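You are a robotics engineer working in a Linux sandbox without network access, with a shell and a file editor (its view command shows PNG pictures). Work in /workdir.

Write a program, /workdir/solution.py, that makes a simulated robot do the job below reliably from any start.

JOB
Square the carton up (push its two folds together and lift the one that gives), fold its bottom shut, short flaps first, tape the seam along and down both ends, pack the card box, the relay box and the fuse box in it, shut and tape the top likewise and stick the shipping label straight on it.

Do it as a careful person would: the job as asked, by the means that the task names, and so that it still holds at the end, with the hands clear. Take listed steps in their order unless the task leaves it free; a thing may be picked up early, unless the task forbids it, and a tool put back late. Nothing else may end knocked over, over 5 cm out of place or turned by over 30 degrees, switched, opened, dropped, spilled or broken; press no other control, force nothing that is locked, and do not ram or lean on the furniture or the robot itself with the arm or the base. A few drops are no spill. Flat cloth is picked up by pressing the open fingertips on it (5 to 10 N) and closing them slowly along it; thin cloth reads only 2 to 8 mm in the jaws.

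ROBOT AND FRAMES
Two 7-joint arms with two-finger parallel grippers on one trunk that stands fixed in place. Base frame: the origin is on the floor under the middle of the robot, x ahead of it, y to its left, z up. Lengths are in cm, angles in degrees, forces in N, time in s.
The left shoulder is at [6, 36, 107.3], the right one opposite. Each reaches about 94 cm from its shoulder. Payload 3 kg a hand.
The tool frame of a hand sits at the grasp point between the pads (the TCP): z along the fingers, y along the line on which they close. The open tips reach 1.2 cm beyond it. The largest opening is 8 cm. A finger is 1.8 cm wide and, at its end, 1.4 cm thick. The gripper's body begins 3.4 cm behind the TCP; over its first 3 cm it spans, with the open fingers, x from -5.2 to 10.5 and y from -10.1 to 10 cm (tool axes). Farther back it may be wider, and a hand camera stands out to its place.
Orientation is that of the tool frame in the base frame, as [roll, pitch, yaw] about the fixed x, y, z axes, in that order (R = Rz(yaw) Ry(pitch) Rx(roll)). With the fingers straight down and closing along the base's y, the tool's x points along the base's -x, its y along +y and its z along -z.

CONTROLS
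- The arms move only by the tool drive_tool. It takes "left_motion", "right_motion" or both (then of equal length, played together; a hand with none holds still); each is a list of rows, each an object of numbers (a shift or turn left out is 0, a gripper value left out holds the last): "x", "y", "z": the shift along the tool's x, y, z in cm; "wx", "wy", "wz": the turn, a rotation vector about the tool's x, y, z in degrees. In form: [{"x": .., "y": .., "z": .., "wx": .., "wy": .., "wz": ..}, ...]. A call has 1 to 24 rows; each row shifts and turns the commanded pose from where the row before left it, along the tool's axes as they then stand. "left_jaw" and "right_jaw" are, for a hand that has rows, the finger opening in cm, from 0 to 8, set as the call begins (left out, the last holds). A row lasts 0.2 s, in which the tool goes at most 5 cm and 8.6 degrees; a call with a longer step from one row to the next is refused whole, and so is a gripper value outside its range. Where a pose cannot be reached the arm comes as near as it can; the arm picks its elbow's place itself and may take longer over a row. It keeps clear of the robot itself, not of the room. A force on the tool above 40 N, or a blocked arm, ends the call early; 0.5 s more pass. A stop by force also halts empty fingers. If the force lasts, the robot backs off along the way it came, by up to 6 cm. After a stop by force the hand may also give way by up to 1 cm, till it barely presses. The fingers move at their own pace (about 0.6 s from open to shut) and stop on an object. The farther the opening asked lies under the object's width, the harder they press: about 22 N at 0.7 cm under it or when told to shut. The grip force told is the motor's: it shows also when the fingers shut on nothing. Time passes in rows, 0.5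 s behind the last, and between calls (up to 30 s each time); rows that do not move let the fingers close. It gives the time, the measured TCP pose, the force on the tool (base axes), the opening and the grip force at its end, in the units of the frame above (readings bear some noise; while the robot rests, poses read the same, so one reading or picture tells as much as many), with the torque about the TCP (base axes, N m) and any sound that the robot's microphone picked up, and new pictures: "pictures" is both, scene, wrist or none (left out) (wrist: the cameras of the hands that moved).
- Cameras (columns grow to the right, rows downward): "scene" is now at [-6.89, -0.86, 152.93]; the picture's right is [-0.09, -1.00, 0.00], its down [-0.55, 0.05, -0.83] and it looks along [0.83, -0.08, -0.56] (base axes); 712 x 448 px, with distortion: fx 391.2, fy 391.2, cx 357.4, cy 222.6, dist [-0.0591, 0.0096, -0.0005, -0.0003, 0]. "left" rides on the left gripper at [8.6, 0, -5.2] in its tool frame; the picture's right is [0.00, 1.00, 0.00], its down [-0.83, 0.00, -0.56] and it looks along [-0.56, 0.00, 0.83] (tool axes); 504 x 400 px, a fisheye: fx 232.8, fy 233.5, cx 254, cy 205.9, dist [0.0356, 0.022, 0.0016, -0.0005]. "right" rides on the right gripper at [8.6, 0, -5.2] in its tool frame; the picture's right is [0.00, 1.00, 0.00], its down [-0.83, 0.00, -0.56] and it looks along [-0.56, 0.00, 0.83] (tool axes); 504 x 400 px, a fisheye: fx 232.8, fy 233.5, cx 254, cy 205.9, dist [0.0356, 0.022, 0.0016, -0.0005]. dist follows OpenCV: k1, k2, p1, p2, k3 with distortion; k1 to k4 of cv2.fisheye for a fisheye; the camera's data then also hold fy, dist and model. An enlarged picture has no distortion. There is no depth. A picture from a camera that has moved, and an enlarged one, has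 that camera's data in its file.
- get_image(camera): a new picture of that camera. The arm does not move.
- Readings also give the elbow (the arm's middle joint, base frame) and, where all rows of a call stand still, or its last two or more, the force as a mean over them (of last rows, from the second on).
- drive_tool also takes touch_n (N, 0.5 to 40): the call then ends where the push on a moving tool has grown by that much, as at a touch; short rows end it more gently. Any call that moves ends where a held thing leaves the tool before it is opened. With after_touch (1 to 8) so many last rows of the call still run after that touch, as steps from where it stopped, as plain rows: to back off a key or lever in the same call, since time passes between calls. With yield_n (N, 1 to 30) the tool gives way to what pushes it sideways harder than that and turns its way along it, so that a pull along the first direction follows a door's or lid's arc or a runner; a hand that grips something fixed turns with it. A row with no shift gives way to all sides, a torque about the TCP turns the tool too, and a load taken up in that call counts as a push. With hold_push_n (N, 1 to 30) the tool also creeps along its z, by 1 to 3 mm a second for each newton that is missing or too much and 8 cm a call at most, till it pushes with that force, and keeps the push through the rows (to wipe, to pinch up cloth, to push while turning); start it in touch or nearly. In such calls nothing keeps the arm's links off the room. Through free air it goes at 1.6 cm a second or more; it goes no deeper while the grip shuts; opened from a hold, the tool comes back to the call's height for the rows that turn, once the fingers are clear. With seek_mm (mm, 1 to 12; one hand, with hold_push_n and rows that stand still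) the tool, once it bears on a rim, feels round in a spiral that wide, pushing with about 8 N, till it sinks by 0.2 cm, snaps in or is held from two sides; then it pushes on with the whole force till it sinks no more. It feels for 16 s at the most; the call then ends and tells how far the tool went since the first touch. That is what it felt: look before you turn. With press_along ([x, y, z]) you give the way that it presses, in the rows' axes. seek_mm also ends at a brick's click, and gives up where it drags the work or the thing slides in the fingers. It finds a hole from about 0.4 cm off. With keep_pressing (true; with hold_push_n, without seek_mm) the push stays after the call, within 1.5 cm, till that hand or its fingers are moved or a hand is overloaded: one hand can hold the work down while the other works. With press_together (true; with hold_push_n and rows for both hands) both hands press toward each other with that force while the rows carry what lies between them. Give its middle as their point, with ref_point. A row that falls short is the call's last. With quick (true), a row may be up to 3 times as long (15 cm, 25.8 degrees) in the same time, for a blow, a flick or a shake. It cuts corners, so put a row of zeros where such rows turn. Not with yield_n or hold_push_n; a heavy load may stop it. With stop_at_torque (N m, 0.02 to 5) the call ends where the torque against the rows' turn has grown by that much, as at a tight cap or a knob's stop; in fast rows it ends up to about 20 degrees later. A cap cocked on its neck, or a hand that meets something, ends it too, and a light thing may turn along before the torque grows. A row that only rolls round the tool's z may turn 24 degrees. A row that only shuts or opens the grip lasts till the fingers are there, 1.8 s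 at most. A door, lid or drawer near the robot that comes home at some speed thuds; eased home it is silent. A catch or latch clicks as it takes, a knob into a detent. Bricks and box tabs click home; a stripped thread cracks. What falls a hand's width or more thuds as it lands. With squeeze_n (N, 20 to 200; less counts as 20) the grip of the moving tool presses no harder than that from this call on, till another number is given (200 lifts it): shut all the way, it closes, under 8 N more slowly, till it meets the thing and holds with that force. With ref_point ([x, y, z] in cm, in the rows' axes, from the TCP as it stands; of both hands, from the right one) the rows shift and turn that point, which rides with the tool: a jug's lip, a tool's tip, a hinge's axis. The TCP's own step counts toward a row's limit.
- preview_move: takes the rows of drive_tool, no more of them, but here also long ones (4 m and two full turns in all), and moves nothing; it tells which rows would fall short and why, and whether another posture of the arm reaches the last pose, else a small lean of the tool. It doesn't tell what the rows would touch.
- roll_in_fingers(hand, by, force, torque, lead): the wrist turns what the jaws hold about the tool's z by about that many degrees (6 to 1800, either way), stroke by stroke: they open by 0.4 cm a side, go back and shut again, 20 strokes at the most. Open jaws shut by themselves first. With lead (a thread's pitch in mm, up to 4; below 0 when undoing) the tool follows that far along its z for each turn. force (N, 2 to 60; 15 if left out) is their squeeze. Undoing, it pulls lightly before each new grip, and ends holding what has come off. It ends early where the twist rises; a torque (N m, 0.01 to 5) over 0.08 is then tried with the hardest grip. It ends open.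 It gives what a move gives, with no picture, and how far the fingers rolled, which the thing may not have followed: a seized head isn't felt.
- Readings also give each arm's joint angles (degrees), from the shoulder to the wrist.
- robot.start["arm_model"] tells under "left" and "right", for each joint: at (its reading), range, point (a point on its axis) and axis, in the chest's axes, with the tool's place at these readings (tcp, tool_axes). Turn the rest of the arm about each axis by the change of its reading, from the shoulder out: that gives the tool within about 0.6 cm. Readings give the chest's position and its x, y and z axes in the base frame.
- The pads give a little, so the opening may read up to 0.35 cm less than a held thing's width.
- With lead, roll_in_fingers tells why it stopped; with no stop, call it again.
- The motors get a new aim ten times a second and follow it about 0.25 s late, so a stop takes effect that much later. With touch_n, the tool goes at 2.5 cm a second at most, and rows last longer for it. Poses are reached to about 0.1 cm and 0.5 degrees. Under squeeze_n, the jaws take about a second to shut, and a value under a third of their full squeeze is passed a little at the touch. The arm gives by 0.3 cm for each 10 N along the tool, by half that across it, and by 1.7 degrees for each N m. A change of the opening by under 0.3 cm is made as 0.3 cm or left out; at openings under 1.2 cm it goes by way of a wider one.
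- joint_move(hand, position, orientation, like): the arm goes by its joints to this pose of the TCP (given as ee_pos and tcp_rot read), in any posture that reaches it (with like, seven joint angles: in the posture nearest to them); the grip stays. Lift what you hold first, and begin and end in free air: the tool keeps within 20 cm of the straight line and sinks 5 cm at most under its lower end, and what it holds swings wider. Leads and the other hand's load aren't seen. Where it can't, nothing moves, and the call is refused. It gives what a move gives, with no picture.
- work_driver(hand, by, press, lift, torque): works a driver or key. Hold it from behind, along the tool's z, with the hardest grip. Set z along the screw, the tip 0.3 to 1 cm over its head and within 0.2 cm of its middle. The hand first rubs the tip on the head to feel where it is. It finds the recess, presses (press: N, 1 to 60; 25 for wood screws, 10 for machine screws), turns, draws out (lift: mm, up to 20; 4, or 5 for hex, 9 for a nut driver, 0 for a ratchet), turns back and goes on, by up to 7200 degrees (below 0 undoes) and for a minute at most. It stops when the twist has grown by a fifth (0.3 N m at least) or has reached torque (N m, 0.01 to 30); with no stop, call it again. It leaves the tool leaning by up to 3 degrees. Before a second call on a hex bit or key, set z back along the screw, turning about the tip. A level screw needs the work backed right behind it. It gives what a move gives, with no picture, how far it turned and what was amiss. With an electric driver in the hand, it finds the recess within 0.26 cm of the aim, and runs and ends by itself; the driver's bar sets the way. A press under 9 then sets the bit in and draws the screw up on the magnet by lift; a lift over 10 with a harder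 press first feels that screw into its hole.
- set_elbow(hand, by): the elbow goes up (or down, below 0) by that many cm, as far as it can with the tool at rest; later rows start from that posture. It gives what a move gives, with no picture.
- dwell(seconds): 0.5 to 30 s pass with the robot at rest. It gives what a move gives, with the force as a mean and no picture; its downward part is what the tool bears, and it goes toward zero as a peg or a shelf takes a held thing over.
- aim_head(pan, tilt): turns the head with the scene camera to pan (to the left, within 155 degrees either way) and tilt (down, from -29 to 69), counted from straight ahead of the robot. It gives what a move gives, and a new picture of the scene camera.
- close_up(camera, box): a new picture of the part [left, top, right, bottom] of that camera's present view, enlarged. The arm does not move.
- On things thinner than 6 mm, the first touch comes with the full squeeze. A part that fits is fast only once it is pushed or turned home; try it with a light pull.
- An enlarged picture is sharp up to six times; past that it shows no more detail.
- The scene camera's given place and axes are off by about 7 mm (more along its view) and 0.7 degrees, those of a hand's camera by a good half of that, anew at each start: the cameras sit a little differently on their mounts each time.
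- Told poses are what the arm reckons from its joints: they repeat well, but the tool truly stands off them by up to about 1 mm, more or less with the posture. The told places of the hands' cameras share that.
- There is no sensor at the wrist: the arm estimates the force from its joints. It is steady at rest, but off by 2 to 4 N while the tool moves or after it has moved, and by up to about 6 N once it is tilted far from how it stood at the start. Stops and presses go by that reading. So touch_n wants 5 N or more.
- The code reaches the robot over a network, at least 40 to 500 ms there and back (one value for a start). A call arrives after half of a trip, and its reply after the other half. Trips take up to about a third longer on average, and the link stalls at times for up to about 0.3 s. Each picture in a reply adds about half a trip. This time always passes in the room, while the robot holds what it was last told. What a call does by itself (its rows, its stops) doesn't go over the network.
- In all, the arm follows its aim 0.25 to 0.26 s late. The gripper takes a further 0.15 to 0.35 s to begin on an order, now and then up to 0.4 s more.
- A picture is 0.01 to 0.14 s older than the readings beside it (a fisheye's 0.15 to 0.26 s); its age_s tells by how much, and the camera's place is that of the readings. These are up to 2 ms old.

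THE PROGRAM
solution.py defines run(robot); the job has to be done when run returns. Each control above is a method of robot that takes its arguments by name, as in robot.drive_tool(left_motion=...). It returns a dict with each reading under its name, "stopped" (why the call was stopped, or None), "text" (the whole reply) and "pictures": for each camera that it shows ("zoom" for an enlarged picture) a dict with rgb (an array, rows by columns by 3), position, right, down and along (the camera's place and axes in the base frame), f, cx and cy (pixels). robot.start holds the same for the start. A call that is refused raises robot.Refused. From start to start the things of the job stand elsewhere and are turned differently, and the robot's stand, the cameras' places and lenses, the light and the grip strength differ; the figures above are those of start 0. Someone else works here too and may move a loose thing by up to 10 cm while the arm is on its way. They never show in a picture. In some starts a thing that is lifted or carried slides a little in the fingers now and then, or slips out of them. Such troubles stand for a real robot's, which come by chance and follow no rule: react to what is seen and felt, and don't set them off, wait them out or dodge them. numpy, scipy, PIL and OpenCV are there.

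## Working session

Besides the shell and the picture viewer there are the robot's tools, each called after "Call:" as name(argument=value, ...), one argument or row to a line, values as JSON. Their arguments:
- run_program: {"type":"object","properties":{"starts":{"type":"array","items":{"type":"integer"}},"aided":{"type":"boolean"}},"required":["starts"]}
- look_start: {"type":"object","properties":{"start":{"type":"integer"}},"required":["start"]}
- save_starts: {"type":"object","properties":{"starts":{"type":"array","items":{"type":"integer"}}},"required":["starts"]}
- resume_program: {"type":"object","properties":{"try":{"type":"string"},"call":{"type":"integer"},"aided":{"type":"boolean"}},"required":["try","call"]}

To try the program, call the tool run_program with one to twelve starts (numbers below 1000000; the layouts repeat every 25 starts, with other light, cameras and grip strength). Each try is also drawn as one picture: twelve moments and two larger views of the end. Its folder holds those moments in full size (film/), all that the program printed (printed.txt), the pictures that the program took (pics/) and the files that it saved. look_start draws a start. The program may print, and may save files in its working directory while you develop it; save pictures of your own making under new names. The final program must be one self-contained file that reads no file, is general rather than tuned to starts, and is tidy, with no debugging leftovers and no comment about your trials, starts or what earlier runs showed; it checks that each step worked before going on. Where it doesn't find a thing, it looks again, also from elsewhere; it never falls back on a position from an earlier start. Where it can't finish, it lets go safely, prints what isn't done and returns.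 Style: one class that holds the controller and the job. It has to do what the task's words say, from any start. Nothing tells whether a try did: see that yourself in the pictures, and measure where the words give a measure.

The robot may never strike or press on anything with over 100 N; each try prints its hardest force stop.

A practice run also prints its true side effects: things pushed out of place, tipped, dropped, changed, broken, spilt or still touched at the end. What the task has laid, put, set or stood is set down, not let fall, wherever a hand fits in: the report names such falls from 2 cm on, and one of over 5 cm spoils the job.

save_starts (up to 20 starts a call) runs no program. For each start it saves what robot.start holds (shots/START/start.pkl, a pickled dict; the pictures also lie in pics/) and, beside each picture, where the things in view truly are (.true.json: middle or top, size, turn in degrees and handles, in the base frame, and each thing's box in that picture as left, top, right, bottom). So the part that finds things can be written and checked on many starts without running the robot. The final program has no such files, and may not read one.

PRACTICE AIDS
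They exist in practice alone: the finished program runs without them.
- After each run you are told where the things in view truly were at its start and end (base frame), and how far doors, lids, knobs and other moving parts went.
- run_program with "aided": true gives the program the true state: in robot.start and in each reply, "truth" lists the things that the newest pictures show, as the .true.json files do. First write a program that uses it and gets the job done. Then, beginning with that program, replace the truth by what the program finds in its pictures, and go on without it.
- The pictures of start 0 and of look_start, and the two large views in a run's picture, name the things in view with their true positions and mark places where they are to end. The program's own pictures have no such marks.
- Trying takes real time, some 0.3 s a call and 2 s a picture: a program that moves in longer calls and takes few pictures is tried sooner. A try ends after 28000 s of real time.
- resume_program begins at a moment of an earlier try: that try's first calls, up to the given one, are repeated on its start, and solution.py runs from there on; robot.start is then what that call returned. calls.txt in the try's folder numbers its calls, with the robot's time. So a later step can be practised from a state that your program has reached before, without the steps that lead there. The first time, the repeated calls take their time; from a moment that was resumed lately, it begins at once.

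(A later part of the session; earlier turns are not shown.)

```bash
cd /workdir; grep -vE "^   (fit|search|flap)" runs/127_start13/dev.txt | cut -c1-220 | tail -70; grep -hE "leant|would meet|out of reach" runs/127_*/log.txt | cut -c1-150 | sort | uniq -c | sort -rn | head -20
```

```text
  #1124 _drop_call:1917<hands_beside:1165 stopped in row 7 (left hand): the force on the tool changed by as much as was asked; the commanded pose now li
   raised #1125 [('traced', 1852), ('tape', 1417), ('slide', 1929), ('slide_carton', 1190), ('hands_beside', 1168)]
Trouble: the hands do not get beside the carton
   at trouble bw=90 lb=90 fb=90 bb=90 rb=90 lw=90 rw=90 bt=44 ft=50 lt=88 rt=87
  slide [ 68. -20.  -6.] False
  #1144 _drop_call:1917<hands_beside:1165 stopped in row 7 (left hand): the force on the tool changed by as much as was asked; the commanded pose now li
  #1158 _drop_call:1917<hands_beside:1165 stopped in row 7 (left hand): the force on the tool changed by as much as was asked; the commanded pose now li
  #1172 _drop_call:1917<hands_beside:1165 stopped in row 7 (left hand): the force on the tool changed by as much as was asked; the commanded pose now li
  #1186 _drop_call:1917<hands_beside:1165 stopped in row 7 (left hand): the force on the tool changed by as much as was asked; the commanded pose now li
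   raised #1187 [('traced', 1852), ('tape', 1417), ('slide', 1929), ('slide_carton', 1190), ('hands_beside', 1168)]
Trouble: the hands do not get beside the carton
   at trouble bw=90 lb=90 fb=90 bb=90 rb=90 lw=90 rw=90 bt=44 ft=50 lt=88 rt=87
  slide [ 68. -20.  -6.] False
  #1206 _drop_call:1917<hands_beside:1165 stopped in row 7 (left hand): the force on the tool changed by as much as was asked; the commanded pose now li
  #1220 _drop_call:1917<hands_beside:1165 stopped in row 7 (left hand): the force on the tool changed by as much as was asked; the commanded pose now li
  #1234 _drop_call:1917<hands_beside:1165 stopped in row 7 (left hand): the force on the tool changed by as much as was asked; the commanded pose now li
  #1248 _drop_call:1917<hands_beside:1165 stopped in row 7 (left hand): the force on the tool changed by as much as was asked; the commanded pose now li
   raised #1249 [('traced', 1852), ('tape', 1417), ('slide', 1929), ('slide_carton', 1190), ('hands_beside', 1168)]
Trouble: the hands do not get beside the carton
   at trouble bw=90 lb=90 fb=90 bb=90 rb=90 lw=90 rw=90 bt=44 ft=50 lt=88 rt=87
  slide [ 68. -20.  -6.] False
  #1268 _drop_call:1917<hands_beside:1165 stopped in row 7 (left hand): the force on the tool changed by as much as was asked; the commanded pose now li
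  #1282 _drop_call:1917<hands_beside:1165 stopped in row 7 (left hand): the force on the tool changed by as much as was asked; the commanded pose now li
  #1296 _drop_call:1917<hands_beside:1165 stopped in row 7 (left hand): the force on the tool changed by as much as was asked; the commanded pose now li
  #1310 _drop_call:1917<hands_beside:1165 stopped in row 7 (left hand): the force on the tool changed by as much as was asked; the commanded pose now li
   raised #1311 [('traced', 1852), ('tape', 1417), ('slide', 1929), ('slide_carton', 1190), ('hands_beside', 1168)]
Trouble: the hands do not get beside the carton
   at trouble bw=90 lb=90 fb=90 bb=90 rb=90 lw=90 rw=90 bt=44 ft=50 lt=88 rt=87
  slide [ 68. -20.  -6.] False
  #1330 _drop_call:1917<hands_beside:1165 stopped in row 7 (left hand): the force on the tool changed by as much as was asked; the commanded pose now li
  #1344 _drop_call:1917<hands_beside:1165 stopped in row 7 (left hand): the force on the tool changed by as much as was asked; the commanded pose now li
  #1358 _drop_call:1917<hands_beside:1165 stopped in row 7 (left hand): the force on the tool changed by as much as was asked; the commanded pose now li
  #1372 _drop_call:1917<hands_beside:1165 stopped in row 7 (left hand): the force on the tool changed by as much as was asked; the commanded pose now li
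   raised #1373 [('traced', 1852), ('tape', 1417), ('slide', 1929), ('slide_carton', 1190), ('hands_beside', 1168)]
Trouble: the hands do not get beside the carton
   at trouble bw=90 lb=90 fb=90 bb=90 rb=90 lw=90 rw=90 bt=44 ft=50 lt=88 rt=87
  slide [ 68. -20.  -6.] False
  #1392 _drop_call:1917<hands_beside:1165 stopped in row 7 (left hand): the force on the tool changed by as much as was asked; the commanded pose now li
  #1406 _drop_call:1917<hands_beside:1165 stopped in row 7 (left hand): the force on the tool changed by as much as was asked; the commanded pose now li
  #1420 _drop_call:1917<hands_beside:1165 stopped in row 7 (left hand): the force on the tool changed by as much as was asked; the commanded pose now li
  #1434 _drop_call:1917<hands_beside:1165 stopped in row 7 (left hand): the force on the tool changed by as much as was asked; the commanded pose now li
   raised #1435 [('traced', 1852), ('tape', 1417), ('slide', 1929), ('slide_carton', 1190), ('hands_beside', 1168)]
Trouble: the hands do not get beside the carton
   at trouble bw=90 lb=90 fb=90 bb=90 rb=90 lw=90 rw=90 bt=44 ft=50 lt=88 rt=87
  slide [ 68. -20.  -6.] False
  #1454 _drop_call:1917<hands_beside:1165 stopped in row 7 (left hand): the force on the tool changed by as much as was asked; the commanded pose now li
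  #1468 _drop_call:1917<hands_beside:1165 stopped in row 7 (left hand): the force on the tool changed by as much as was asked; the commanded pose now li
  #1482 _drop_call:1917<hands_beside:1165 stopped in row 7 (left hand): the force on the tool changed by as much as was asked; the commanded pose now li
  #1496 _drop_call:1917<hands_beside:1165 stopped in row 7 (left hand): the force on the tool changed by as much as was asked; the commanded pose now li
   raised #1497 [('traced', 1852), ('tape', 1417), ('slide', 1929), ('slide_carton', 1190), ('hands_beside', 1168)]
Trouble: the hands do not get beside the carton
   at trouble bw=90 lb=90 fb=90 bb=90 rb=90 lw=90 rw=90 bt=44 ft=50 lt=88 rt=87
  slide [ 68. -20.  -6.] False
  #1516 _drop_call:1917<hands_beside:1165 stopped in row 7 (left hand): the force on the tool changed by as much as was asked; the commanded pose now li
  #1530 _drop_call:1917<hands_beside:1165 stopped in row 7 (left hand): the force on the tool changed by as much as was asked; the commanded pose now li
  #1544 _drop_call:1917<hands_beside:1165 stopped in row 7 (left hand): the force on the tool changed by as much as was asked; the commanded pose now li
  #1558 _drop_call:1917<hands_beside:1165 stopped in row 7 (left hand): the force on the tool changed by as much as was asked; the commanded pose now li
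   raised #1559 [('traced', 1852), ('tape', 1417), ('slide', 1929), ('slide_carton', 1190), ('hands_beside', 1168)]
Trouble: the hands do not get beside the carton
   at trouble bw=90 lb=90 fb=90 bb=90 rb=90 lw=90 rw=90 bt=44 ft=50 lt=88 rt=87
  slide [ 68. -20.  -6.] False
  #1578 _drop_call:1917<hands_beside:1165 stopped in row 7 (left hand): the force on the tool changed by as much as was asked; the commanded pose now li
  #1592 _drop_call:1917<hands_beside:1165 stopped in row 7 (left hand): the force on the tool changed by as much as was asked; the commanded pose now li
  #1606 _drop_call:1917<hands_beside:1165 stopped in row 7 (left hand): the force on the tool changed by as much as was asked; the commanded pose now li
  #1620 _drop_call:1917<hands_beside:1165 stopped in row 7 (left hand): the force on the tool changed by as much as was asked; the commanded pose now li
   raised #1621 [('traced', 1852), ('tape', 1417), ('slide', 1929), ('slide_carton', 1190), ('hands_beside', 1168)]
Trouble: the hands do not get beside the carton
   at trouble bw=90 lb=90 fb=90 bb=90 rb=90 lw=90 rw=90 bt=44 ft=50 lt=88 rt=87
FAILED tape the top RuntimeError('given up') [('work', 1857)]
bw=90 lb=90 fb=90 bb=90 rb=90 lw=90 rw=90 bt=44 ft=50 lt=88 rt=87
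      3       > the right forearm leant on something, up to 7 N
      2       > the right forearm leant on something, up to 11 N
      1       > the right forearm leant on something, up to 8 N
      1       > the right forearm leant on something, up to 6 N
      1       > the right forearm leant on something, up to 5 N
      1       > the right forearm leant on something, up to 46 N
      1       > the right forearm leant on something, up to 22 N
      1       > right hand out of reach, approached as far as the arm can: row 7 (row 7: the arm is stretched; short by 0.3 cm and 2.0 degrees)
      1       > right hand out of reach, approached as far as the arm can: row 1 (row 1: the arm is stretched; short by 0.4 cm and 2.0 degrees)
```

View /workdir/runs/127_start13/film.png

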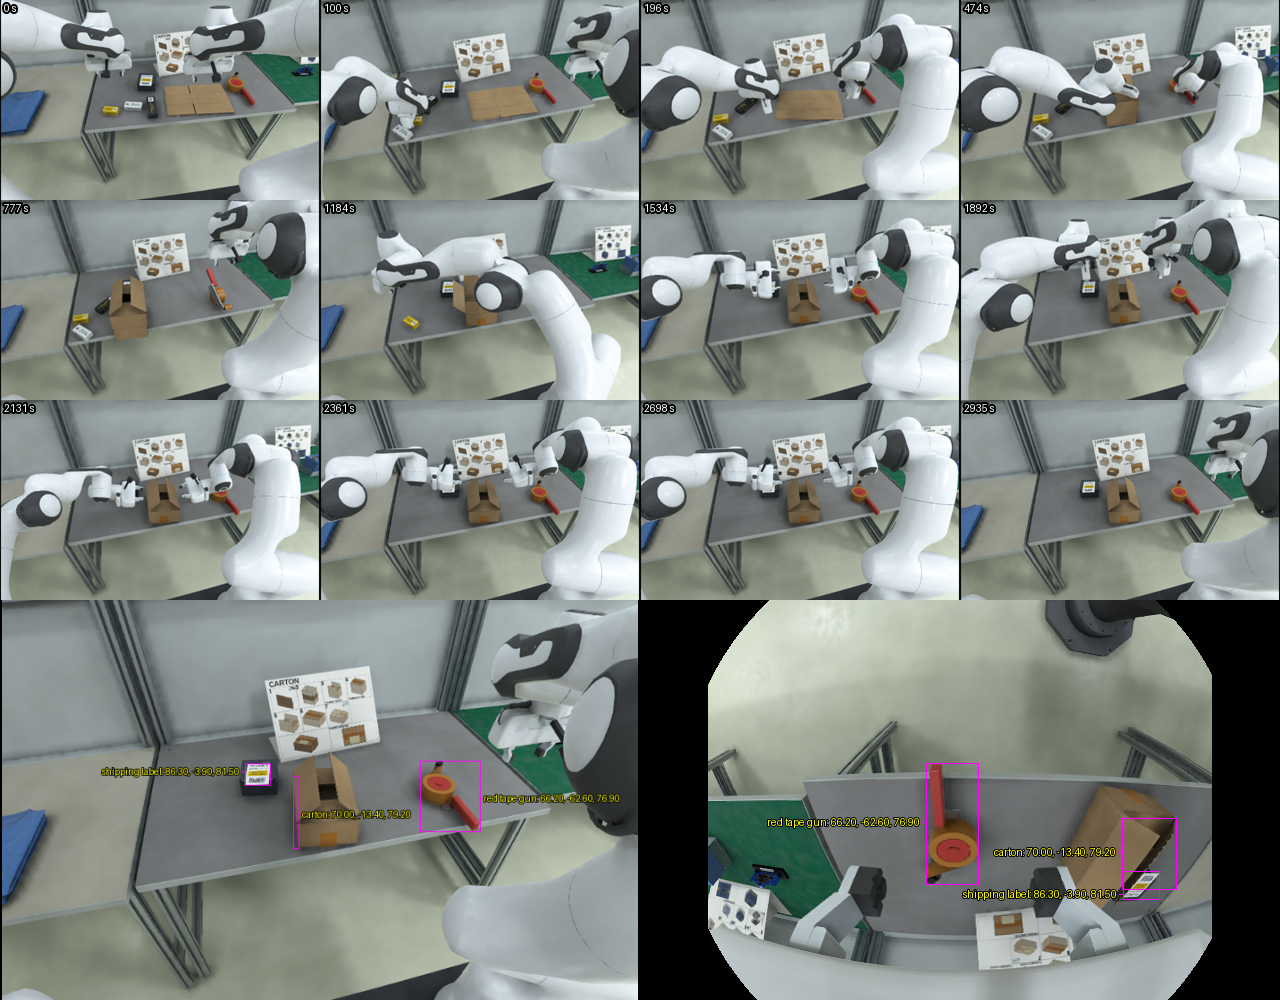

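```bash
cd /workdir && grep -nE "^==|slide|DROP|RETR" runs/127_start13/dev.txt | head -40; awk '/^== 11/{f=1} f' runs/127_start13/dev.txt | head -30 | cut -c1-250; cat src/f_erect.py; grep -n "leant" -B1 runs/127_*/log.txt | cut -c1-260
```

```text
15:== 0 find the things: call 29 t 36 real 41 bw=178 lb=0 fb=0 bb=0 rb=-0 lw=2 bt=0 ft=0 lt=0
42:== 1 square the carton up: call 211 t 327 real 304 bw=105 lb=0 fb=0 bb=0 rb=-0 lw=75 rw=75 bt=0 ft=0 lt=0 rt=0
45:== 2 stand it upside down: call 238 t 375 real 62 bw=89 lb=0 fb=0 bb=0 rb=-0 lw=91 rw=91 bt=-0 ft=0 lt=0 rt=0
49:== 3 fold the short bottom flaps: call 255 t 404 real 29 bw=91 lb=88 fb=0 bb=0 rb=86 lw=89 rw=89 bt=0 ft=1 lt=0 rt=0
52:== 4 turn the carton lengthwise: call 267 t 426 real 28 bw=92 lb=88 fb=0 bb=-0 rb=86 lw=88 rw=88 bt=0 ft=1 lt=0 rt=0
59:== 5 fold the long bottom flaps: call 284 t 452 real 27 bw=92 lb=88 fb=46 bb=46 rb=88 lw=88 rw=88 bt=1 ft=0 lt=0 rt=0
65:DROP out row 10 of 24 call 302
99:RETRIEVED gun 95 s
101:  slide [ 68. -20.  -6.] False
107:DROP side row 5 of 7 call 402
119:  slide [62. -2. -6.] False
152:RETRIEVED gun 163 s
154:  slide [ 68. -20.  -6.] False
163:== 6 tape the bottom: call 574 t 976 real 681 bw=90 lb=90 fb=90 bb=90 rb=90 lw=90 rw=90 bt=1 ft=2 lt=0 rt=0
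166:== 7 turn the carton upright: call 601 t 1024 real 65 bw=90 lb=90 fb=90 bb=90 rb=90 lw=90 rw=90 bt=1 ft=1 lt=0 rt=0
173:== 8 open its top: call 617 t 1048 real 24 bw=90 lb=90 fb=90 bb=90 rb=90 lw=90 rw=90 bt=-45 ft=-45 lt=0 rt=0
195:RETRIEVED fuse box 0 s
202:== 9 pack the boxes: call 715 t 1272 real 263 bw=90 lb=90 fb=90 bb=90 rb=90 lw=90 rw=90 bt=-45 ft=-45 lt=1 rt=0
206:== 10 fold the short top flaps: call 737 t 1304 real 40 bw=90 lb=90 fb=90 bb=90 rb=90 lw=90 rw=90 bt=-45 ft=-45 lt=64 rt=64
213:== 11 fold the long top flaps: call 759 t 1346 real 57 bw=90 lb=90 fb=90 bb=90 rb=90 lw=90 rw=90 bt=44 ft=50 lt=88 rt=87
215:  slide [ 68. -20.  -6.] False
224:   raised #815 [('traced', 1852), ('tape', 1417), ('slide', 1929), ('slide_carton', 1190), ('hands_beside', 1168)]
228:  slide [ 68. -20.  -6.] False
237:   raised #877 [('traced', 1852), ('tape', 1417), ('slide', 1929), ('slide_carton', 1190), ('hands_beside', 1168)]
241:  slide [ 68. -20.  -6.] False
250:   raised #939 [('traced', 1852), ('tape', 1417), ('slide', 1929), ('slide_carton', 1190), ('hands_beside', 1168)]
254:  slide [ 68. -20.  -6.] False
263:   raised #1001 [('traced', 1852), ('tape', 1417), ('slide', 1929), ('slide_carton', 1190), ('hands_beside', 1168)]
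267:  slide [ 68. -20.  -6.] False
276:   raised #1063 [('traced', 1852), ('tape', 1417), ('slide', 1929), ('slide_carton', 1190), ('hands_beside', 1168)]
280:  slide [ 68. -20.  -6.] False
289:   raised #1125 [('traced', 1852), ('tape', 1417), ('slide', 1929), ('slide_carton', 1190), ('hands_beside', 1168)]
293:  slide [ 68. -20.  -6.] False
302:   raised #1187 [('traced', 1852), ('tape', 1417), ('slide', 1929), ('slide_carton', 1190), ('hands_beside', 1168)]
306:  slide [ 68. -20.  -6.] False
315:   raised #1249 [('traced', 1852), ('tape', 1417), ('slide', 1929), ('slide_carton', 1190), ('hands_beside', 1168)]
319:  slide [ 68. -20.  -6.] False
328:   raised #1311 [('traced', 1852), ('tape', 1417), ('slide', 1929), ('slide_carton', 1190), ('hands_beside', 1168)]
332:  slide [ 68. -20.  -6.] False
341:   raised #1373 [('traced', 1852), ('tape', 1417), ('slide', 1929), ('slide_carton', 1190), ('hands_beside', 1168)]
== 11 fold the long top flaps: call 759 t 1346 real 57 bw=90 lb=90 fb=90 bb=90 rb=90 lw=90 rw=90 bt=44 ft=50 lt=88 rt=87
   fit carton s [ 68.8 -22.   -8.2  90.5  43.4  90.5  50.3  90. ] 0.96 err [ 0.   0.  -0.2]
  slide [ 68. -20.  -6.] False
   fit carton l+r [ 68.9 -22.   -8.1  90.1  45.   90.   48.1  90. ] 0.99 err [ 0.2  0.  -0.1]
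  #772 _drop_call:1917<hands_beside:1165 stopped in row 7 (left hand): the force on the tool changed by as much as was asked; the commanded pose now li
   fit carton l+r [ 68.9 -22.   -8.1  90.2  44.5  90.   48.   90. ] 1.00 err [ 0.1 -0.  -0.1]
  #786 _drop_call:1917<hands_beside:1165 stopped in row 7 (left hand): the force on the tool changed by as much as was asked; the commanded pose now li
   fit carton l+r [ 68.9 -22.   -8.1  89.9  44.3  90.   48.1  90. ] 0.97 err [ 0.1  0.  -0.1]
  #800 _drop_call:1917<hands_beside:1165 stopped in row 7 (left hand): the force on the tool changed by as much as was asked; the commanded pose now li
   fit carton l+r [ 68.9 -22.   -8.1  90.   44.2  90.   48.1  90. ] 0.99 err [ 0.1  0.  -0.1]
  #814 _drop_call:1917<hands_beside:1165 stopped in row 7 (left hand): the force on the tool changed by as much as was asked; the commanded pose now li
   raised #815 [('traced', 1852), ('tape', 1417), ('slide', 1929), ('slide_carton', 1190), ('hands_beside', 1168)]
Trouble: the hands do not get beside the carton
   at trouble bw=90 lb=90 fb=90 bb=90 rb=90 lw=90 rw=90 bt=44 ft=50 lt=88 rt=87
   fit carton s [ 68.8 -22.   -8.2  90.5  43.4  90.5  50.3  90. ] 0.96 err [ 0.   0.  -0.2]
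  slide [ 68. -20.  -6.] False
   fit carton l+r [ 68.9 -22.   -8.2  90.3  44.9  90.   47.8  90. ] 1.00 err [ 0.1  0.  -0.2]
  #834 _drop_call:1917<hands_beside:1165 stopped in row 7 (left hand): the force on the tool changed by as much as was asked; the commanded pose now li
   fit carton l+r [ 68.9 -22.   -8.1  90.1  44.3  90.   47.8  90. ] 1.00 err [ 0.1 -0.  -0.1]
  #848 _drop_call:1917<hands_beside:1165 stopped in row 7 (left hand): the force on the tool changed by as much as was asked; the commanded pose now li
   fit carton l+r [ 68.9 -22.   -8.1  90.   44.8  90.   48.1  90. ] 0.98 err [ 0.1  0.  -0.1]
  #862 _drop_call:1917<hands_beside:1165 stopped in row 7 (left hand): the force on the tool changed by as much as was asked; the commanded pose now li
   fit carton l+r [ 69.  -22.   -8.1  90.   44.7  90.   48.3  90. ] 0.97 err [ 0.2  0.  -0.1]
  #876 _drop_call:1917<hands_beside:1165 stopped in row 7 (left hand): the force on the tool changed by as much as was asked; the commanded pose now li
   raised #877 [('traced', 1852), ('tape', 1417), ('slide', 1929), ('slide_carton', 1190), ('hands_beside', 1168)]
Trouble: the hands do not get beside the carton
   at trouble bw=90 lb=90 fb=90 bb=90 rb=90 lw=90 rw=90 bt=44 ft=50 lt=88 rt=87
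   fit carton s [ 68.8 -22.   -8.2  90.5  43.4  90.5  50.3  90. ] 0.96 err [ 0.   0.  -0.2]
  slide [ 68. -20.  -6.] False
   fit carton l+r [ 68.9 -22.   -8.2  90.2  44.7  90.   48.1  90. ] 0.99 err [ 0.2 -0.  -0.2]

    # ------------------------------------------------------------ erecting the carton

    def flat_goal(self):
        return vec(self.front + 8.5, -16, 0)

    def out_of_the_way(self, name, pose):
        """Whether a box leaves room for the carton and for the left hand that works on it."""
        goal = self.flat_goal()
        lane = on_table([cuboid((0, 22, 2), (3.5, 13, 2)), cuboid((1, 0, 2), (14, 18, 2))], goal)
        fold = on_table([cuboid((-3, HALF_L, 2), (11, 1.5, 2))], self.things['carton'])
        return gap(self.solid(name, pose), np.vstack([lane, fold])) > 1.5

    def slide_flat(self):
        """Clamps the flat carton between the closed fingertips and slides it within easy reach."""
        def fingertips(hand, inward, z=TABLE + 0.3):
            return at_fold(hand, offset, inward + BOARD * (abs(offset) > HALF_H), z, roll=15)

        def merit(x, hand):
            pose = at_fold(hand, x, -1, TABLE + 0.3, roll=15)
            poses = [within(flat, pose) for flat in np.linspace(self.things['carton'], goal, 4)]
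            return min(self.room(poses, 0, 'carton'), 1) - abs(x) / 20 - 50 * max(stretch(hand, poses[0]) - 0.99, 0)

        # The carton creeps a little in the clamp, so the hands go on that much farther.
        goal = moved(self.flat_goal(), np.clip(self.flat_goal()[0] - self.things['carton'][0], -1.2, 1.2))
        offset = max((0, -3, 3, -8, 8, -11), key=lambda x: min(merit(x, hand) for hand in HANDS))
        for hand in HANDS:
            self.reach(hand, within(self.things['carton'], fingertips(hand, -1, TABLE + 11)), 0)
        if not self.stayed('carton', *HANDS):
            return
        flat = self.things['carton']
        self.together(lambda hand: [fingertips(hand, -1, TABLE + 4)], frame=flat, step=2.5)
        if self.together(lambda hand: [fingertips(hand, -1)], frame=flat, step=1, touch=8):
            inward = self.press(INWARD, fingertips, flat, 10, 1.5)
            way = np.linspace(flat, goal, 8)
            self.together(lambda hand: [within(station, fingertips(hand, inward)) for station in way], step=1.2, turn=3)
            self.together(lambda hand: [fingertips(hand, -1)], frame=goal, step=1)
            self.things['carton'] = self.flat_goal()
        self.together(lambda hand: [raised(self.aim[hand], 11)], step=2.5)

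    def prepare_flat(self):
        """Makes room, brings the flat carton to its place and leaves the hands over its folds."""
        for _ in range(6):
            self.shift(list(BOXES), self.out_of_the_way)
            if (abs(self.things['carton'] - self.flat_goal()) > (2.2, 2, 4)).any():
                self.slide_flat()
                continue
            for hand in HANDS:
                self.reach(hand, within(self.things['carton'], at_fold(hand, 0, -1, TABLE + 11)), 5)
            if self.stayed('carton', *HANDS):
                return
        raise RuntimeError('the flat carton does not come to its place')

    def square_up(self):
        """Pushes the two folds together, lifts the right one, which gives, and swings it over the top."""
        def low(hand, inward):
            return at_fold(hand, 0, inward, TABLE + (0.3 if hand == LEFT else 0.8))

        def swung(hand, angle):
            if hand == LEFT:
                tilt, back = np.interp(angle, (45, 75), (8, 20)), np.interp(angle, (30, 60, 88, 102), (0, 0.4, 0.8, 13))
                return at_fold(hand, 0, -back, TABLE + 0.3 + 0.015 * tilt + np.interp(angle, (88, 102), (0, 5)), tilt)
            radius = 2 * HALF_W - np.interp(angle, (22, 45, 80, 100), (0, 0.3, 0.3, 0.6))
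            return at_fold(hand, 0, 2 * HALF_W - radius * cos(angle) - BOARD * sin(angle),
                           TABLE + BOARD * (1 - cos(angle)) + radius * sin(angle))

        for push in (24, 28, 32):
            self.prepare_flat()
            flat = self.things['carton']
            self.together(lambda hand: [raised(low(hand, -1), 4)], frame=flat, step=2.5)
            if not self.together(lambda hand: [low(hand, -1)], frame=flat, step=1, touch=8):
                raise RuntimeError('something lies beside the folds')
            self.press(INWARD, low, flat, push, 3)
            self.lift(RIGHT, 3, step=0.3)
            self.together(lambda hand: [swung(hand, angle) for angle in range(18, 103, 7)], frame=flat, step=1.2)
            # Folded card springs back: bend it on to its stop, then let it come back slowly.
            self.move({RIGHT: [swung(RIGHT, angle) for angle in (109, 116, 123)]}, flat, step=1.2)
            self.move({RIGHT: [swung(RIGHT, angle) for angle in (130, 137, 144)]}, flat, step=0.5, touch=12)
            self.move({RIGHT: [swung(RIGHT, angle) for angle in range(123, 66, -7)]}, flat, step=0.5, touch=10)
            self.lift(RIGHT, 6, step=1.5)
            self.park()
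            view = self.zoom(skeleton(lying_carton(flat, 60)))
            numbers, share = refine([view], self.mounts, lambda trial: [(lying_carton(trial, trial[3]), 'brown')],
                                    (*flat, 75), (3, 3, 10, 20), (3, 1.2, 0.5), self.bulk('carton'))
            if share > 0.6 and numbers[3] > 58:
                self.things['carton'], self.angles[0] = numbers[:3], numbers[3]
                return
            self.find('carton')
        raise RuntimeError('the carton does not open')

    def hands_beside(self, pose, jaws, margin):
        """Brings both hands to pose(hand, inward) in the carton's frame, a little short of its walls."""
        def above(hand):
            place, axes = raised(pose(hand, -margin - 1), 16)
            half_way = [(place, ry(-90) @ axes)] if axes[2, 0] > 0.5 else []    # the way round that the wrist can go
            return half_way + [(place, axes), raised(pose(hand, -margin), 6)]

        for _ in range(4):
            carton = self.things['carton']
            for hand in HANDS:
                self.reach(hand, self.aloft(hand, (within(carton, pose(hand, -9))[0], leaning(hand, 0))), jaws)
            if self.stayed('carton', *HANDS):
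                carton = self.things['carton']
                self.together(above, frame=carton)
                if self.together(lambda hand: [pose(hand, -margin)], frame=carton, step=1, touch=10):
                    return carton
                self.together(lambda hand: [raised(self.aim[hand], 16)], step=2)
        raise RuntimeError('the hands do not get beside the carton')

    def hoist(self, held, frame):
        """Clamps the carton between the hands and lifts it off the table. Returns how far in they press."""
        inward = max(self.press(INWARD, held, frame, 12, 2.5), 0.6)
        self.together(lambda hand: [held(hand, inward), raised(held(hand, inward), 4)], frame=frame, step=1)
        return self.press(INWARD, lambda hand, depth: raised(held(hand, depth), 4), frame, 12, inward + 1.2, inward)

    def set_down(self, held, inward, frame):
        """Lowers the clamped carton till the hands are at held(hand, inward), and takes them away."""
        if self.pressing(INWARD, frame) < 4:
            raise RuntimeError('the carton has left the hands')
        self.together(lambda hand: [raised(held(hand, inward), 2)], frame=frame, step=2)
        self.together(lambda hand: [held(hand, inward)], frame=frame, step=0.4)
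        self.together(lambda hand: [held(hand, -3)], frame=frame, step=0.7)
        self.together(lambda hand: [raised(held(hand, -7.5), 21)], frame=frame)

    def slide_carton(self, goal, from_above=False):
        """Clamps the half shut carton and slides it. From above, the hands clear the gun but only push sideways."""
        def held(hand, inward):
            return clamping(hand, self.rim, inward, from_above)

        carton = self.hands_beside(held, 7, 2)
        inward = self.press(INWARD, held, carton, 12, 2.5)
        way = np.linspace(carton, goal, 6)
        self.together(lambda hand: [within(station, held(hand, inward)) for station in way], step=1, turn=3)
        self.things['carton'] = goal
        self.together(lambda hand: [held(hand, -2), raised(held(hand, -7.5), 18)], frame=goal, step=2)
        self.find('carton')

    def stand_up(self):
        """Squeezes the tube square between both hands and stands it on its top flaps."""
        def held(hand, inward, z=TABLE + 11.2, roll=-90, y=-11.2 * cos(self.angles[0]) / sin(self.angles[0])):
            return sideways(hand, vec(0, y, z), roll, HALF_L + BOARD - inward)

        if not self.rim:
            inward = self.hoist(held, self.hands_beside(held, np.interp(self.angles[0], (60, 72), (4, 7)), 4))
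            goal = vec(min(self.front + 12.8, 70.5) + 2.35, self.bench[1], 0)
            self.together(lambda hand: [held(hand, inward, TABLE + 22, roll, 0) for roll in range(-90, 1, 15)],
                          frame=goal, step=2, turn=6)
            self.set_down(lambda hand, depth: held(hand, depth, TABLE + 13.5, 0, 0), inward, goal)
            self.things['carton'], self.rim, self.angles[0] = moved(goal, -2.35, 0, 90), BOTTOM_RIM, 90
        self.find('carton')
runs/127_start108/log.txt-229-352 d _drop_call:1917<close_on_gun:1253<grasp_gun:1343 r [ 89.7 -19.6  77.3] F[ 3. -1.  1.] M[0.12, 0.34, 0.2] w5.02 q[ 15  75  -7  50  -2  32 -45]
runs/127_start108/log.txt:230:      > the right forearm leant on something, up to 22 N
--
runs/127_start111/log.txt-451-656 d _drop_call:1917<pack_boxes:1595<traced:1852 r [ 66.9 -20.2  77.6] F[-1. -1.  2.] M[0.09, -0.16, 0.09] w8.02 q[ 34  46 -19  99   1  48 -64]
runs/127_start111/log.txt:452:      > the right forearm leant on something, up to 7 N
runs/127_start111/log.txt-453-657 d _drop_call:1917<lift:681<pack_boxes:1596 r [ 66.8 -20.2 101.6] F[-2. -2.  3.] M[0.11, -0.11, 0.13] w8.02 q[ 38  24 -24  95  -4  73 -66]
runs/127_start111/log.txt:454:      > the right forearm leant on something, up to 7 N
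--
runs/127_start13/log.txt-456-645 d _drop_call:1917<pack_boxes:1595<traced:1852 r [ 67.  -19.9  77.6] F[-1.  0. -1.] M[-0.08, -0.1, -0.21] w8.00 q[ 36  46 -21  98   4  49 -67]
runs/127_start13/log.txt:457:      > the right forearm leant on something, up to 5 N
runs/127_start13/log.txt-458-646 d _drop_call:1917<lift:681<pack_boxes:1596 r [ 66.9 -19.9 101.6] F[1. 1. 2.] M[0.08, 0.14, -0.32] w8.00 q[ 41  26 -27  94  -2  73 -68]
runs/127_start13/log.txt:459:      > the right forearm leant on something, up to 6 N
--
runs/127_start4/log.txt-247-377 d _drop_call:1917<close_on_gun:1253<grasp_gun:1343 r [ 93.1 -20.8  82.5] F[-2. -1.  0.] M[-0.07, -0.28, -0.08] w8.01 q[  10   77    0   39   -7   34 -168]
runs/127_start4/log.txt:248:      > the right forearm leant on something, up to 11 N
--
runs/127_start4/log.txt-396-564 d _drop_call:1917<pack_boxes:1595<traced:1852 r [ 66.7 -20.1  77.6] F[-2. -1.  0.] M[0.01, -0.2, -0.12] w7.98 q[ 34  45 -18  99   1  48 -64]
runs/127_start4/log.txt:397:      > the right forearm leant on something, up to 7 N
runs/127_start4/log.txt-398-565 d _drop_call:1917<lift:681<pack_boxes:1596 r [ 66.7 -20.2 101.6] F[-2. -0. -1.] M[-0.15, -0.28, -0.02] w7.98 q[ 37  24 -22  95  -5  73 -66]
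runs/127_start4/log.txt:399:      > the right forearm leant on something, up to 8 N
--
runs/127_start9/log.txt-236-365 d _drop_call:1917<close_on_gun:1253<grasp_gun:1343 r [ 87.6 -32.1  82.8] F[-1. -0.  0.] M[-0.15, -0.14, -0.08] w4.99 q[ 18  66 -20  57  -6  49 -44]
runs/127_start9/log.txt:237:      > the right forearm leant on something, up to 46 N
--
runs/127_start9/log.txt-239-367 d _drop_call:1917<let_go:767<let_go:1799 l [ 42.  52. 115.] F[-2.  1. -1.] M[0.01, -0.31, 0.14] w6.96 q[-25 -30   1 136   1  73 -24] | r [ 86.5 -30.4  87.1] F[-1.  0. -0.] M[-0.14, -0.01, -0.15] w4.99 q[ 20  59 -21  63  -7  50 -
runs/127_start9/log.txt:240:      > the right forearm leant on something, up to 11 N
```

```bash
cd /workdir && grep -A1 -E "^(770|771|772) " runs/127_start13/log.txt | cut -c1-330; cat src/e_box.py src/i_pack.py src/g_fold.py; grep -E "fit carton s" runs/127_start13/dev.txt | sed -n '1,40p' | cut -c1-100 | tail -28
```

```text
770 d _drop_call:1917<hands_beside:1164<slide_carton:1190 l [70.8 -8.9 97.2] F[ 1.  1. -2.] M[-0.27, -0.13, -0.03] w6.99 q[ 3 51 29 81 79 57 14] | r [ 67.1 -35.1  97.2] F[0. 3. 3.] M[-0.46, 0.02, -0.48] w6.99 q[-24  30   6 110  80  86   2]
771 d _drop_call:1917<hands_beside:1164<slide_carton:1190 l [ 70.6 -10.   87.1] F[ 2. -0. -0.] M[-0.11, -0.22, 0.08] w6.99 q[ 7 65 25 70 74 62 50] | r [ 67.2 -34.1  87.1] F[-0.  3.  3.] M[-0.41, -0.16, -0.59] w6.99 q[-22  44   5 102  76  86  34]
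772 d _drop_call:1917<hands_beside:1165<slide_carton:1190 l [70.7 -9.9 82.5] F[ 1.  1. -0.] M[-0.23, -0.31, -0.05] w6.99 q[ 8 71 25 66 73 62 48] | r [ 67.2 -34.   82.1] F[1. 3. 2.] M[-0.21, -0.27, -0.55] w6.99 q[-21  50   5  99  75  85  31]
      > stopped in row 7 (left hand): the force on the tool changed by as much as was asked; the commanded pose now lies on the row's line, as far along as the tool got

    # ------------------------------------------------------------ handling the boxes

    def room(self, poses, opening, *but):
        """The least gap between a hand in these poses and the things."""
        others = self.bulk(*but)
        return min(gap(hand_parts(pose, opening), others) for pose in poses)

    def free_opening(self, hand, name, pose, grasp, room):
        """The widest opening with which the hand has room for this grasp of the box at pose, or None."""
        target, width = within(pose, grasp), self.size(name)[1]
        if reachable(hand, target) and reachable(hand, raised(target, 11)):
            for opening in (8, width + 2, width + 0.9):
                if (self.room([raised(target, z) for z in (0, 3, 6)], opening, name) >= room
                        and gap(hand_parts(target, opening), self.solid(name, pose)) > 0.3):
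                    return opening
        return None

    def free_spots(self, name, wanted):
        """Wanted places for a box that leave room for the fingers, from the handiest on."""
        now, others, size = self.things[name], self.bulk(name), self.size(name)
        spots = [vec(x, y, now[2] + wrap(yaw - now[2], 180)) for x in np.arange(self.front + 3, 90, 1.5)
                 for y in np.arange(self.left_edge - 3, -12, -1.5) for yaw in (0, 45, 90, 135)]
        spots = [spot for spot in spots if (abs(spot - now) > (1, 1, 10)).any()]
        for spot in sorted(spots, key=lambda s: np.hypot(*(s - now)[:2]) + abs(s[2] - now[2]) / 30 + max(s[0] - 70, 0)):
            x, y, _ = abs(rz(spot[2])) @ size / 2
            if spot[0] - x > self.front - 1 and spot[1] + y < self.left_edge:
                free = gap(on_table([cuboid(UP, size / 2 + (0, 1.5, 0))], spot), others) > 1.2
                if free and all(wanted(name, spot + (error, error, 0)) for error in (-0.5, 0.5)):
                    yield spot

    def route(self, name, grasp, spot, heights):
        """The poses that take a box to the spot at the lowest of the heights at which it gets by, or None."""
        now, others = self.things[name], self.bulk(name)
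        stations = np.linspace(now, spot, int(np.hypot(*(spot - now)[:2]) / 2 + abs(spot[2] - now[2]) / 15) + 2)
        for height in heights:
            way = [raised(within(station, grasp), height) for station in stations]
            boxes = [placed(self.solid(name, station), height * UP, np.eye(3)) for station in stations[1:]]
            if min(gap(box, others) for box in boxes) > 0.7 and self.room(way[1:], self.size(name)[1], name) > 0.4:
                return way
        return None

    def plan_shift(self, names, wanted, lifted=True):
        """The easiest way to carry, or else drag, one of the boxes to a spot where it is wanted, or None."""
        spots = {name: list(itertools.islice(self.free_spots(name, wanted), 150 if lifted else 25)) for name in names}
        for room, hand, name in itertools.product((0.8, 0.2), HANDS, names):
            now = self.things[name]
            for grasp in box_grasps(self.size(name), lifted):
                opening = self.free_opening(hand, name, now, grasp, room)
                for spot in spots[name] if opening else ():
                    twist = wrist_angle(hand, within(spot, grasp)) - wrist_angle(hand, within(now, grasp))
                    if abs(twist) < 150 and self.free_opening(hand, name, spot, grasp, 0.6):
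                        heights = (1.5, 4.6, 9, 20) if lifted else (0.3,)
                        if self.route(name, grasp, spot, heights):
                            return hand, name, grasp, opening, spot, heights
        return None

    def plan_unblocking(self, name):
        """A move that frees a box which can't be lifted where it lies: of a neighbour, or a drag of the box itself."""
        def apart(other, pose):
            return gap(self.solid(other, pose), self.solid(name, self.things[name])) > 5

        def handy(_, pose):
            plain = itertools.islice(box_grasps(self.size(name), True), 2)
            return any(self.free_opening(LEFT, name, pose, grasp, 1) for grasp in plain)

        near = [other for other in BOXES
                if other != name and other in self.things and not apart(other, self.things[other])]
        return (self.plan_shift(near, lambda other, pose: apart(other, pose) and self.out_of_the_way(other, pose))
                or self.plan_shift([name], handy, lifted=False))

    def take(self, hand, name, grasp, opening):
        """Closes the hand on a box. Returns False, with the hand clear, if the box has been moved."""
        self.reach(hand, raised(within(self.things[name], grasp), 6.5), opening)
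        if not self.stayed(name, hand):
            return False
        target, width = within(self.things[name], grasp), self.size(name)[1]
        if self.move({hand: [raised(target, 4), target]}, step=1, touch=8):
            if self.clasp(hand, name, width, 20, 0.5 + 6 * abs(grasp[1][0, 1])):
                return True
            self.grip(hand, opening)
        self.lift(hand, 11)
        self.find(name)
        self.load = None
        return False

    def carry(self, hand, name, grasp, spot, heights):
        """Takes the held box to the spot and sets it down."""
        way = self.route(name, grasp, spot, heights) or [self.aim[hand]]
        self.move({hand: way + [raised(within(spot, grasp), heights[0])]}, step=2.5)
        self.move({hand: [raised(within(spot, grasp), -0.1)]}, step=0.8, touch=8)
        self.things[name] = spot
        self.release(hand, 1.1)
        self.lift(hand, 11, step=2.5)

    def shift(self, names, wanted):
        """Moves those of the boxes that aren't where they are wanted(name, pose)."""
        for _ in range(3 * len(names) + 3):
            astray = [name for name in names if not wanted(name, self.things[name])]
            if not astray:
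                return
            plan = self.plan_shift(astray, wanted) or next(filter(None, map(self.plan_unblocking, astray)), None)
            if not plan:
                raise RuntimeError(f'there is no way to move the {astray[0]}')
            hand, name, grasp, opening, spot, heights = plan
            self.park(RIGHT if hand == LEFT else LEFT)
            if self.take(hand, name, grasp, opening):
                self.carry(hand, name, grasp, spot, heights)
                self.stayed(name, hand)
        raise RuntimeError('a box does not stay where it is needed')

    # ------------------------------------------------------------ packing

    def turn_over(self):
        """Takes the carton by its long walls and rolls it upright."""
        def held(hand, inward, x=2.5, z=TABLE + 12, roll=-180):
            return sideways(hand, vec(x, 0, z), roll, HALF_W + BOARD - inward, 8)

        if self.rim == BOTTOM_RIM:
            carton = self.hands_beside(held, 7, 2.5)
            inward = self.hoist(held, carton)
            self.together(lambda hand: [held(hand, inward, z=TABLE + 21)], frame=carton, step=2)
            self.together(lambda hand: [held(hand, inward, -2.5, TABLE + 22, roll) for roll in range(-180, 1, 15)],
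                          frame=self.bench, step=2, turn=6)
            self.set_down(lambda hand, depth: held(hand, depth, -2.5, TABLE + 7, 0), inward, self.bench)
            self.things['carton'], self.rim, self.angles = self.bench, TOP_RIM, vec(90, 0, 0, 0, 0)
        self.find('carton')

    def spread_flaps(self):
        """Bends the long top flaps outward, to make room for the hand."""
        def hooked(hand, y, z, tilt):
            return beside(hand, 0, y, TOP_RIM + z, tilt)

        carton = self.approach('carton', {hand: hooked(hand, 14, 17, 20) for hand in HANDS}, 4)
        for way in (((6.5, 11.7, 15), (6.5, 6.2, 15), (10, 6.2, 10), (13, 4.7, 10), (14.5, 1.7, 10), (14.5, 0, 10)),
                    ((14.5, 5, 10), (16, 14, 10))):
            self.together(lambda hand: [hooked(hand, *station) for station in way], frame=carton, step=2)
        self.expect(-45, 0, -45, 0)

    def packing_grasp(self, name, pose):
        """The grasp and the opening with which the right hand can take a box at this pose to the carton, or None."""
        for flip in (0, 180):
            grasp = vec(0, 0, TABLE + self.size(name)[2] - 0.7), rz(flip) @ DOWN @ ry(16)
            opening = self.free_opening(RIGHT, name, pose, grasp, 0.5)
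            if opening:
                return grasp, opening
        return None

    def pack(self, name, x, roll, floor):
        """Sets a box crosswise on the floor height. The hand fills the carton's length, so it rolls to reach x."""
        def inside(up):
            z = floor + (height - 0.7) * cos(roll) + width / 2 * sin(roll) + up
            return vec(x, 0, z), ry(roll) @ rz(90) @ DOWN @ ry(16)

        for _ in range(4):
            self.shift([name], self.packing_grasp)
            self.park(LEFT)
            grasp, opening = self.packing_grasp(name, self.things[name])
            if self.take(RIGHT, name, grasp, opening):
                break
        else:
            raise RuntimeError(f'the {name} does not come into the hand')
        carton, (_, width, height) = self.things['carton'], self.size(name)
        self.move({RIGHT: [raised(self.aim[RIGHT], 24), within(carton, inside(24))]}, step=2.5, turn=6)
        if self.move({RIGHT: [inside(1.5)]}, carton, step=1.5, touch=8):
            self.move({RIGHT: [inside(0.2)]}, carton, step=0.5, touch=8)
        if self.aim[RIGHT][0][2] > inside(4.2)[0][2]:
            self.move({RIGHT: [inside(24)]}, carton, step=2)
            self.carry(RIGHT, name, grasp, self.things[name], (24,))
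            self.find('carton')
            raise RuntimeError(f'the {name} catches on something')
        self.release(RIGHT, 1.1)
        del self.things[name]
        self.move({RIGHT: [inside(5)]}, carton, step=1.5)

    def fell_in(self, name):
        """Whether a box that has slipped shows inside the open carton."""
        self.find('carton')
        carton = self.things['carton']
        view = self.look_from(RIGHT, (carton[0] + 8.6, carton[1], 100, 0))
        floor = (floor_plan((-11, -7.5), (45, 31), 0.5) + 3 * UP) @ rz(carton[2]).T + carton * (1, 1, 0)
        area = 0.25 * (likeness(colours_at(view, self.mounts, floor), COLOURS[name]) > 0.5).sum()
        return area > BOXES[name][0] * BOXES[name][1] / 2

    def pack_boxes(self):
        """Packs the card box and pushes it to the near end, then stacks the other two in the middle."""
        def pushing(x, z):
            return vec(x, 0, TABLE + z), ry(4) @ rz(90) @ DOWN @ ry(16)

        if 'card box' in self.things:
            self.pack('card box', -2.8, 20, TABLE + 0.7)
            self.move({RIGHT: [pushing(0.9, 9), pushing(0.9, 3.5)]}, self.things['carton'], step=1.5, jaws=0)
            self.grip(RIGHT, 8)
            self.move({RIGHT: [pushing(-1.1, 3.5), pushing(-0.6, 3.5)]}, self.things['carton'], step=0.7)
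            self.lift(RIGHT, 24)
        floor = TABLE + 0.4
        for name, x in (('relay box', -0.8), ('fuse box', -1.1)):
            if name in self.things:
                self.pack(name, x, 8, floor)
                self.lift(RIGHT, 20)
            floor += self.size(name)[2]
        self.expect(-45, 0, -45, 0)

    # ------------------------------------------------------------ closing

    def fold_top_short_flaps(self):
        """Folds both short flaps in by opening the jaws, and on down as far as the boxes allow."""
        def fork(hand, up):
            return beside(hand, -SIDE[hand] * (HALF_L + 2.3), 0, TOP_RIM + up, 18)

        carton = self.approach('carton', {hand: fork(hand, 14) for hand in (RIGHT, LEFT)}, 0)
        self.together(lambda hand: [fork(hand, 6.2)], frame=carton, step=1.5)
        for jaws in (2, 3.5, 5, 6.5, 8):
            self.together(lambda hand: [fork(hand, 6.2)], frame=carton, jaws=jaws)
        self.together(lambda hand: [fork(hand, -2.1)], frame=carton, step=1)
        self.together(lambda hand: [fork(hand, 14)], frame=carton, step=1.5)
        self.expect(-45, 65, -45, 65)

    def fold_top_long_flaps(self):
        """The right hand holds the short flaps flat till the left long flap lies on them, then folds the other."""
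        def pushing(hand, angles):
            tilt, x = (np.interp(angles[0], (30, 90), (60, 50)), -5) if hand == LEFT else (50, 2)
            return [on_flap(hand, TOP_RIM, angle, tilt, x, np.interp(angle, (-20, 60), (7, 5))) for angle in angles]

        def at(hand, *stations):
            return [beside(hand, -5 if hand == LEFT else 0, y, TOP_RIM + z, tilt) for y, z, tilt in stations]

        carton = self.approach('carton', {RIGHT: at(RIGHT, (1.5, 14, 15))[0], LEFT: at(LEFT, (24, 14, 40))[0]}, 8)
        self.move({RIGHT: at(RIGHT, (1.5, -1, 15))}, carton, step=1)
        self.move({LEFT: at(LEFT, (18, 3.7, 60))}, carton, step=2, jaws=6)
        self.move({LEFT: pushing(LEFT, range(-55, 36, 15))}, carton, step=1)
        self.move({LEFT: pushing(LEFT, range(60, 76, 15))}, carton, step=1)
        self.move({RIGHT: at(RIGHT, (2.5, 5.7, 15), (6, 13.7, 20), (22, 13.7, 35), (18, 3.7, 50))}, carton, step=2)
        self.move({LEFT: pushing(LEFT, [96])}, carton, step=1)
        self.move({RIGHT: pushing(RIGHT, range(-54, 97, 15))}, carton, step=1)
        self.together(lambda hand: pushing(hand, range(81, 5, -15)), frame=carton, step=1.5)
        self.expect(45, 90, 45, 90)

    # ------------------------------------------------------------ folding the bottom

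    def fold_short_flaps(self):
        """Folds both short flaps far past flat with the inner fingers, since they spring back by nearly half."""
        def fork(hand, inward, up):
            place = vec(SIDE[hand] * (HALF_L + 5.5 - inward), 0, BOTTOM_RIM - BOARD + up + TIP)
            return place, rz(-90) @ DOWN

        carton = self.approach('carton', {hand: fork(hand, -5, 14) for hand in HANDS}, 8)
        for way in (((-3, 6.5), (2, 6), (3, 3.5), (3.3, -3.6), (2, -3.6)), ((3.3, -3.6), (3.3, 5), (0, 14))):
            self.together(lambda hand: [fork(hand, *station) for station in way], frame=carton, step=1)
        self.expect(0, 90, 0, 90)

    def spin(self):
        """Turns the carton by a long flap till its seam points away from the robot."""
        grasp = vec(0, -HALF_W - BOARD / 2, BOTTOM_RIM + FLAP - 1.3), DOWN
        carton = self.approach('carton', {RIGHT: raised(grasp, 6)}, 4)
        self.move({RIGHT: [grasp]}, carton, step=1.5)
        self.grip(RIGHT, 0)
        self.move({RIGHT: [within(station, grasp) for station in np.linspace(carton, self.bench, 18)]}, turn=6)
        self.things['carton'] = self.bench
        self.grip(RIGHT, 4)
        self.lift(RIGHT, 6)
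        self.find('carton')
        if (abs(self.things['carton'] - self.bench) > (2, 3, 8)).any():
            raise RuntimeError('the carton has not followed the hand')

    def fold_long_flaps(self):
        """Presses both long flaps flat, so that they stay about half shut."""
        def pushing(hand, angle):
            return on_flap(hand, BOTTOM_RIM, angle, 35, 0, 5.5)

        carton = self.approach('carton', {hand: raised(pushing(hand, -50), 10) for hand in HANDS}, 6)
        for angles in (range(-50, 96, 13), (95,), range(80, -11, -15)):
            self.together(lambda hand: [pushing(hand, angle) for angle in angles], frame=carton, step=1.5)
        self.expect(45, 90, 45, 90)
   fit carton s [ 66.6 -20.3 -11.3  88.5  50.2  90.1  45.6  90. ] 0.83 err [-0.2  0.  -0.3]
   fit carton s [ 67.6 -19.9  -6.5  90.8  50.3  90.1  51.1  90. ] 0.88 err [ 0.1  0.  -0.5]
   fit carton s [ 66.7 -20.1 -10.4  89.6  50.   90.2  37.5  90. ] 0.81 err [-0.   0.   0.6]
   fit carton s [62.3 -2.2 -5.6 90.1 50.8 90.  51.2 90. ] 0.95 err [ 0.1 -0.   0.4]
   fit carton s [62.3 -2.2 -5.6 90.1 50.8 90.  51.2 90. ] 0.95 err [ 0.1 -0.   0.4]
   fit carton s [62.3 -2.1 -5.5 89.9 50.4 90.  51.5 90. ] 0.95 err [ 0.1 -0.   0.5]
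   fit carton s [62.3 -2.1 -5.5 89.9 50.3 90.  51.5 90. ] 0.96 err [ 0.1 -0.   0.5]
   fit carton s [62.3 -2.1 -5.5 89.9 50.3 90.  51.5 90. ] 0.95 err [ 0.1 -0.   0.5]
   fit carton s [ 67.4 -19.7  -6.4  89.8  50.   90.1  48.   90. ] 0.85 err [-0.1  0.1 -0.4]
   fit carton s [ 68.  -19.5  -3.5  89.9  90.3  90.9  90.4  90. ] 0.83 err [-0.1 -0.  -0.5]
   fit carton s [ 67.7 -20.   -7.4  90.6   1.7   2.2   6.9   0. ] 0.91 err [-0.  -0.  -0.4]
   fit carton s [ 67.5 -20.   -6.9  90.3 -44.2   1.8 -44.4   0. ] 0.92 err [-0.  -0.   0.1]
   fit carton s [ 68.2 -21.8  -8.   90.2 -43.7   1.7 -44.5   0. ] 0.92 err [-0.   0.1  0. ]
   fit carton s [ 68.8 -21.9  -8.1  90.2 -44.2  65.5 -44.2  65. ] 0.96 err [-0.   0.  -0.1]
   fit carton s [ 68.8 -22.   -8.2  90.5  43.4  90.5  50.3  90. ] 0.96 err [-0.   0.  -0.2]
   fit carton s [ 68.8 -22.   -8.2  90.5  43.4  90.5  50.3  90. ] 0.96 err [ 0.   0.  -0.2]
   fit carton s [ 68.8 -22.   -8.2  90.5  43.4  90.5  50.3  90. ] 0.96 err [ 0.   0.  -0.2]
   fit carton s [ 68.8 -22.   -8.2  90.5  43.4  90.5  50.3  90. ] 0.96 err [ 0.   0.  -0.2]
   fit carton s [ 68.8 -22.   -8.2  90.4  43.4  90.5  50.3  90. ] 0.96 err [ 0.   0.  -0.2]
   fit carton s [ 68.8 -22.   -8.2  90.4  43.4  90.5  50.3  90. ] 0.96 err [ 0.   0.  -0.2]
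   fit carton s [ 68.8 -21.9  -8.2  90.5  43.4  90.5  50.2  90. ] 0.96 err [ 0.   0.1 -0.2]
   fit carton s [ 68.8 -22.   -8.2  90.5  43.4  90.5  50.3  90. ] 0.96 err [ 0.   0.  -0.2]
   fit carton s [ 68.8 -22.   -8.2  90.5  43.4  90.5  50.3  90. ] 0.96 err [ 0.   0.  -0.2]
   fit carton s [ 68.8 -22.   -8.2  90.4  43.4  90.5  50.3  90. ] 0.96 err [ 0.   0.  -0.2]
   fit carton s [ 68.8 -21.9  -8.2  90.5  43.4  90.5  50.2  90. ] 0.96 err [ 0.   0.  -0.2]
   fit carton s [ 68.8 -22.   -8.2  90.5  43.4  90.5  50.3  90. ] 0.96 err [ 0.   0.  -0.2]
   fit carton s [ 68.8 -22.   -8.2  90.5  43.4  90.5  50.2  90. ] 0.96 err [ 0.   0.  -0.2]
   fit carton s [ 68.8 -21.9  -8.2  90.4  43.4  90.5  50.2  90. ] 0.96 err [ 0.   0.  -0.2]
```

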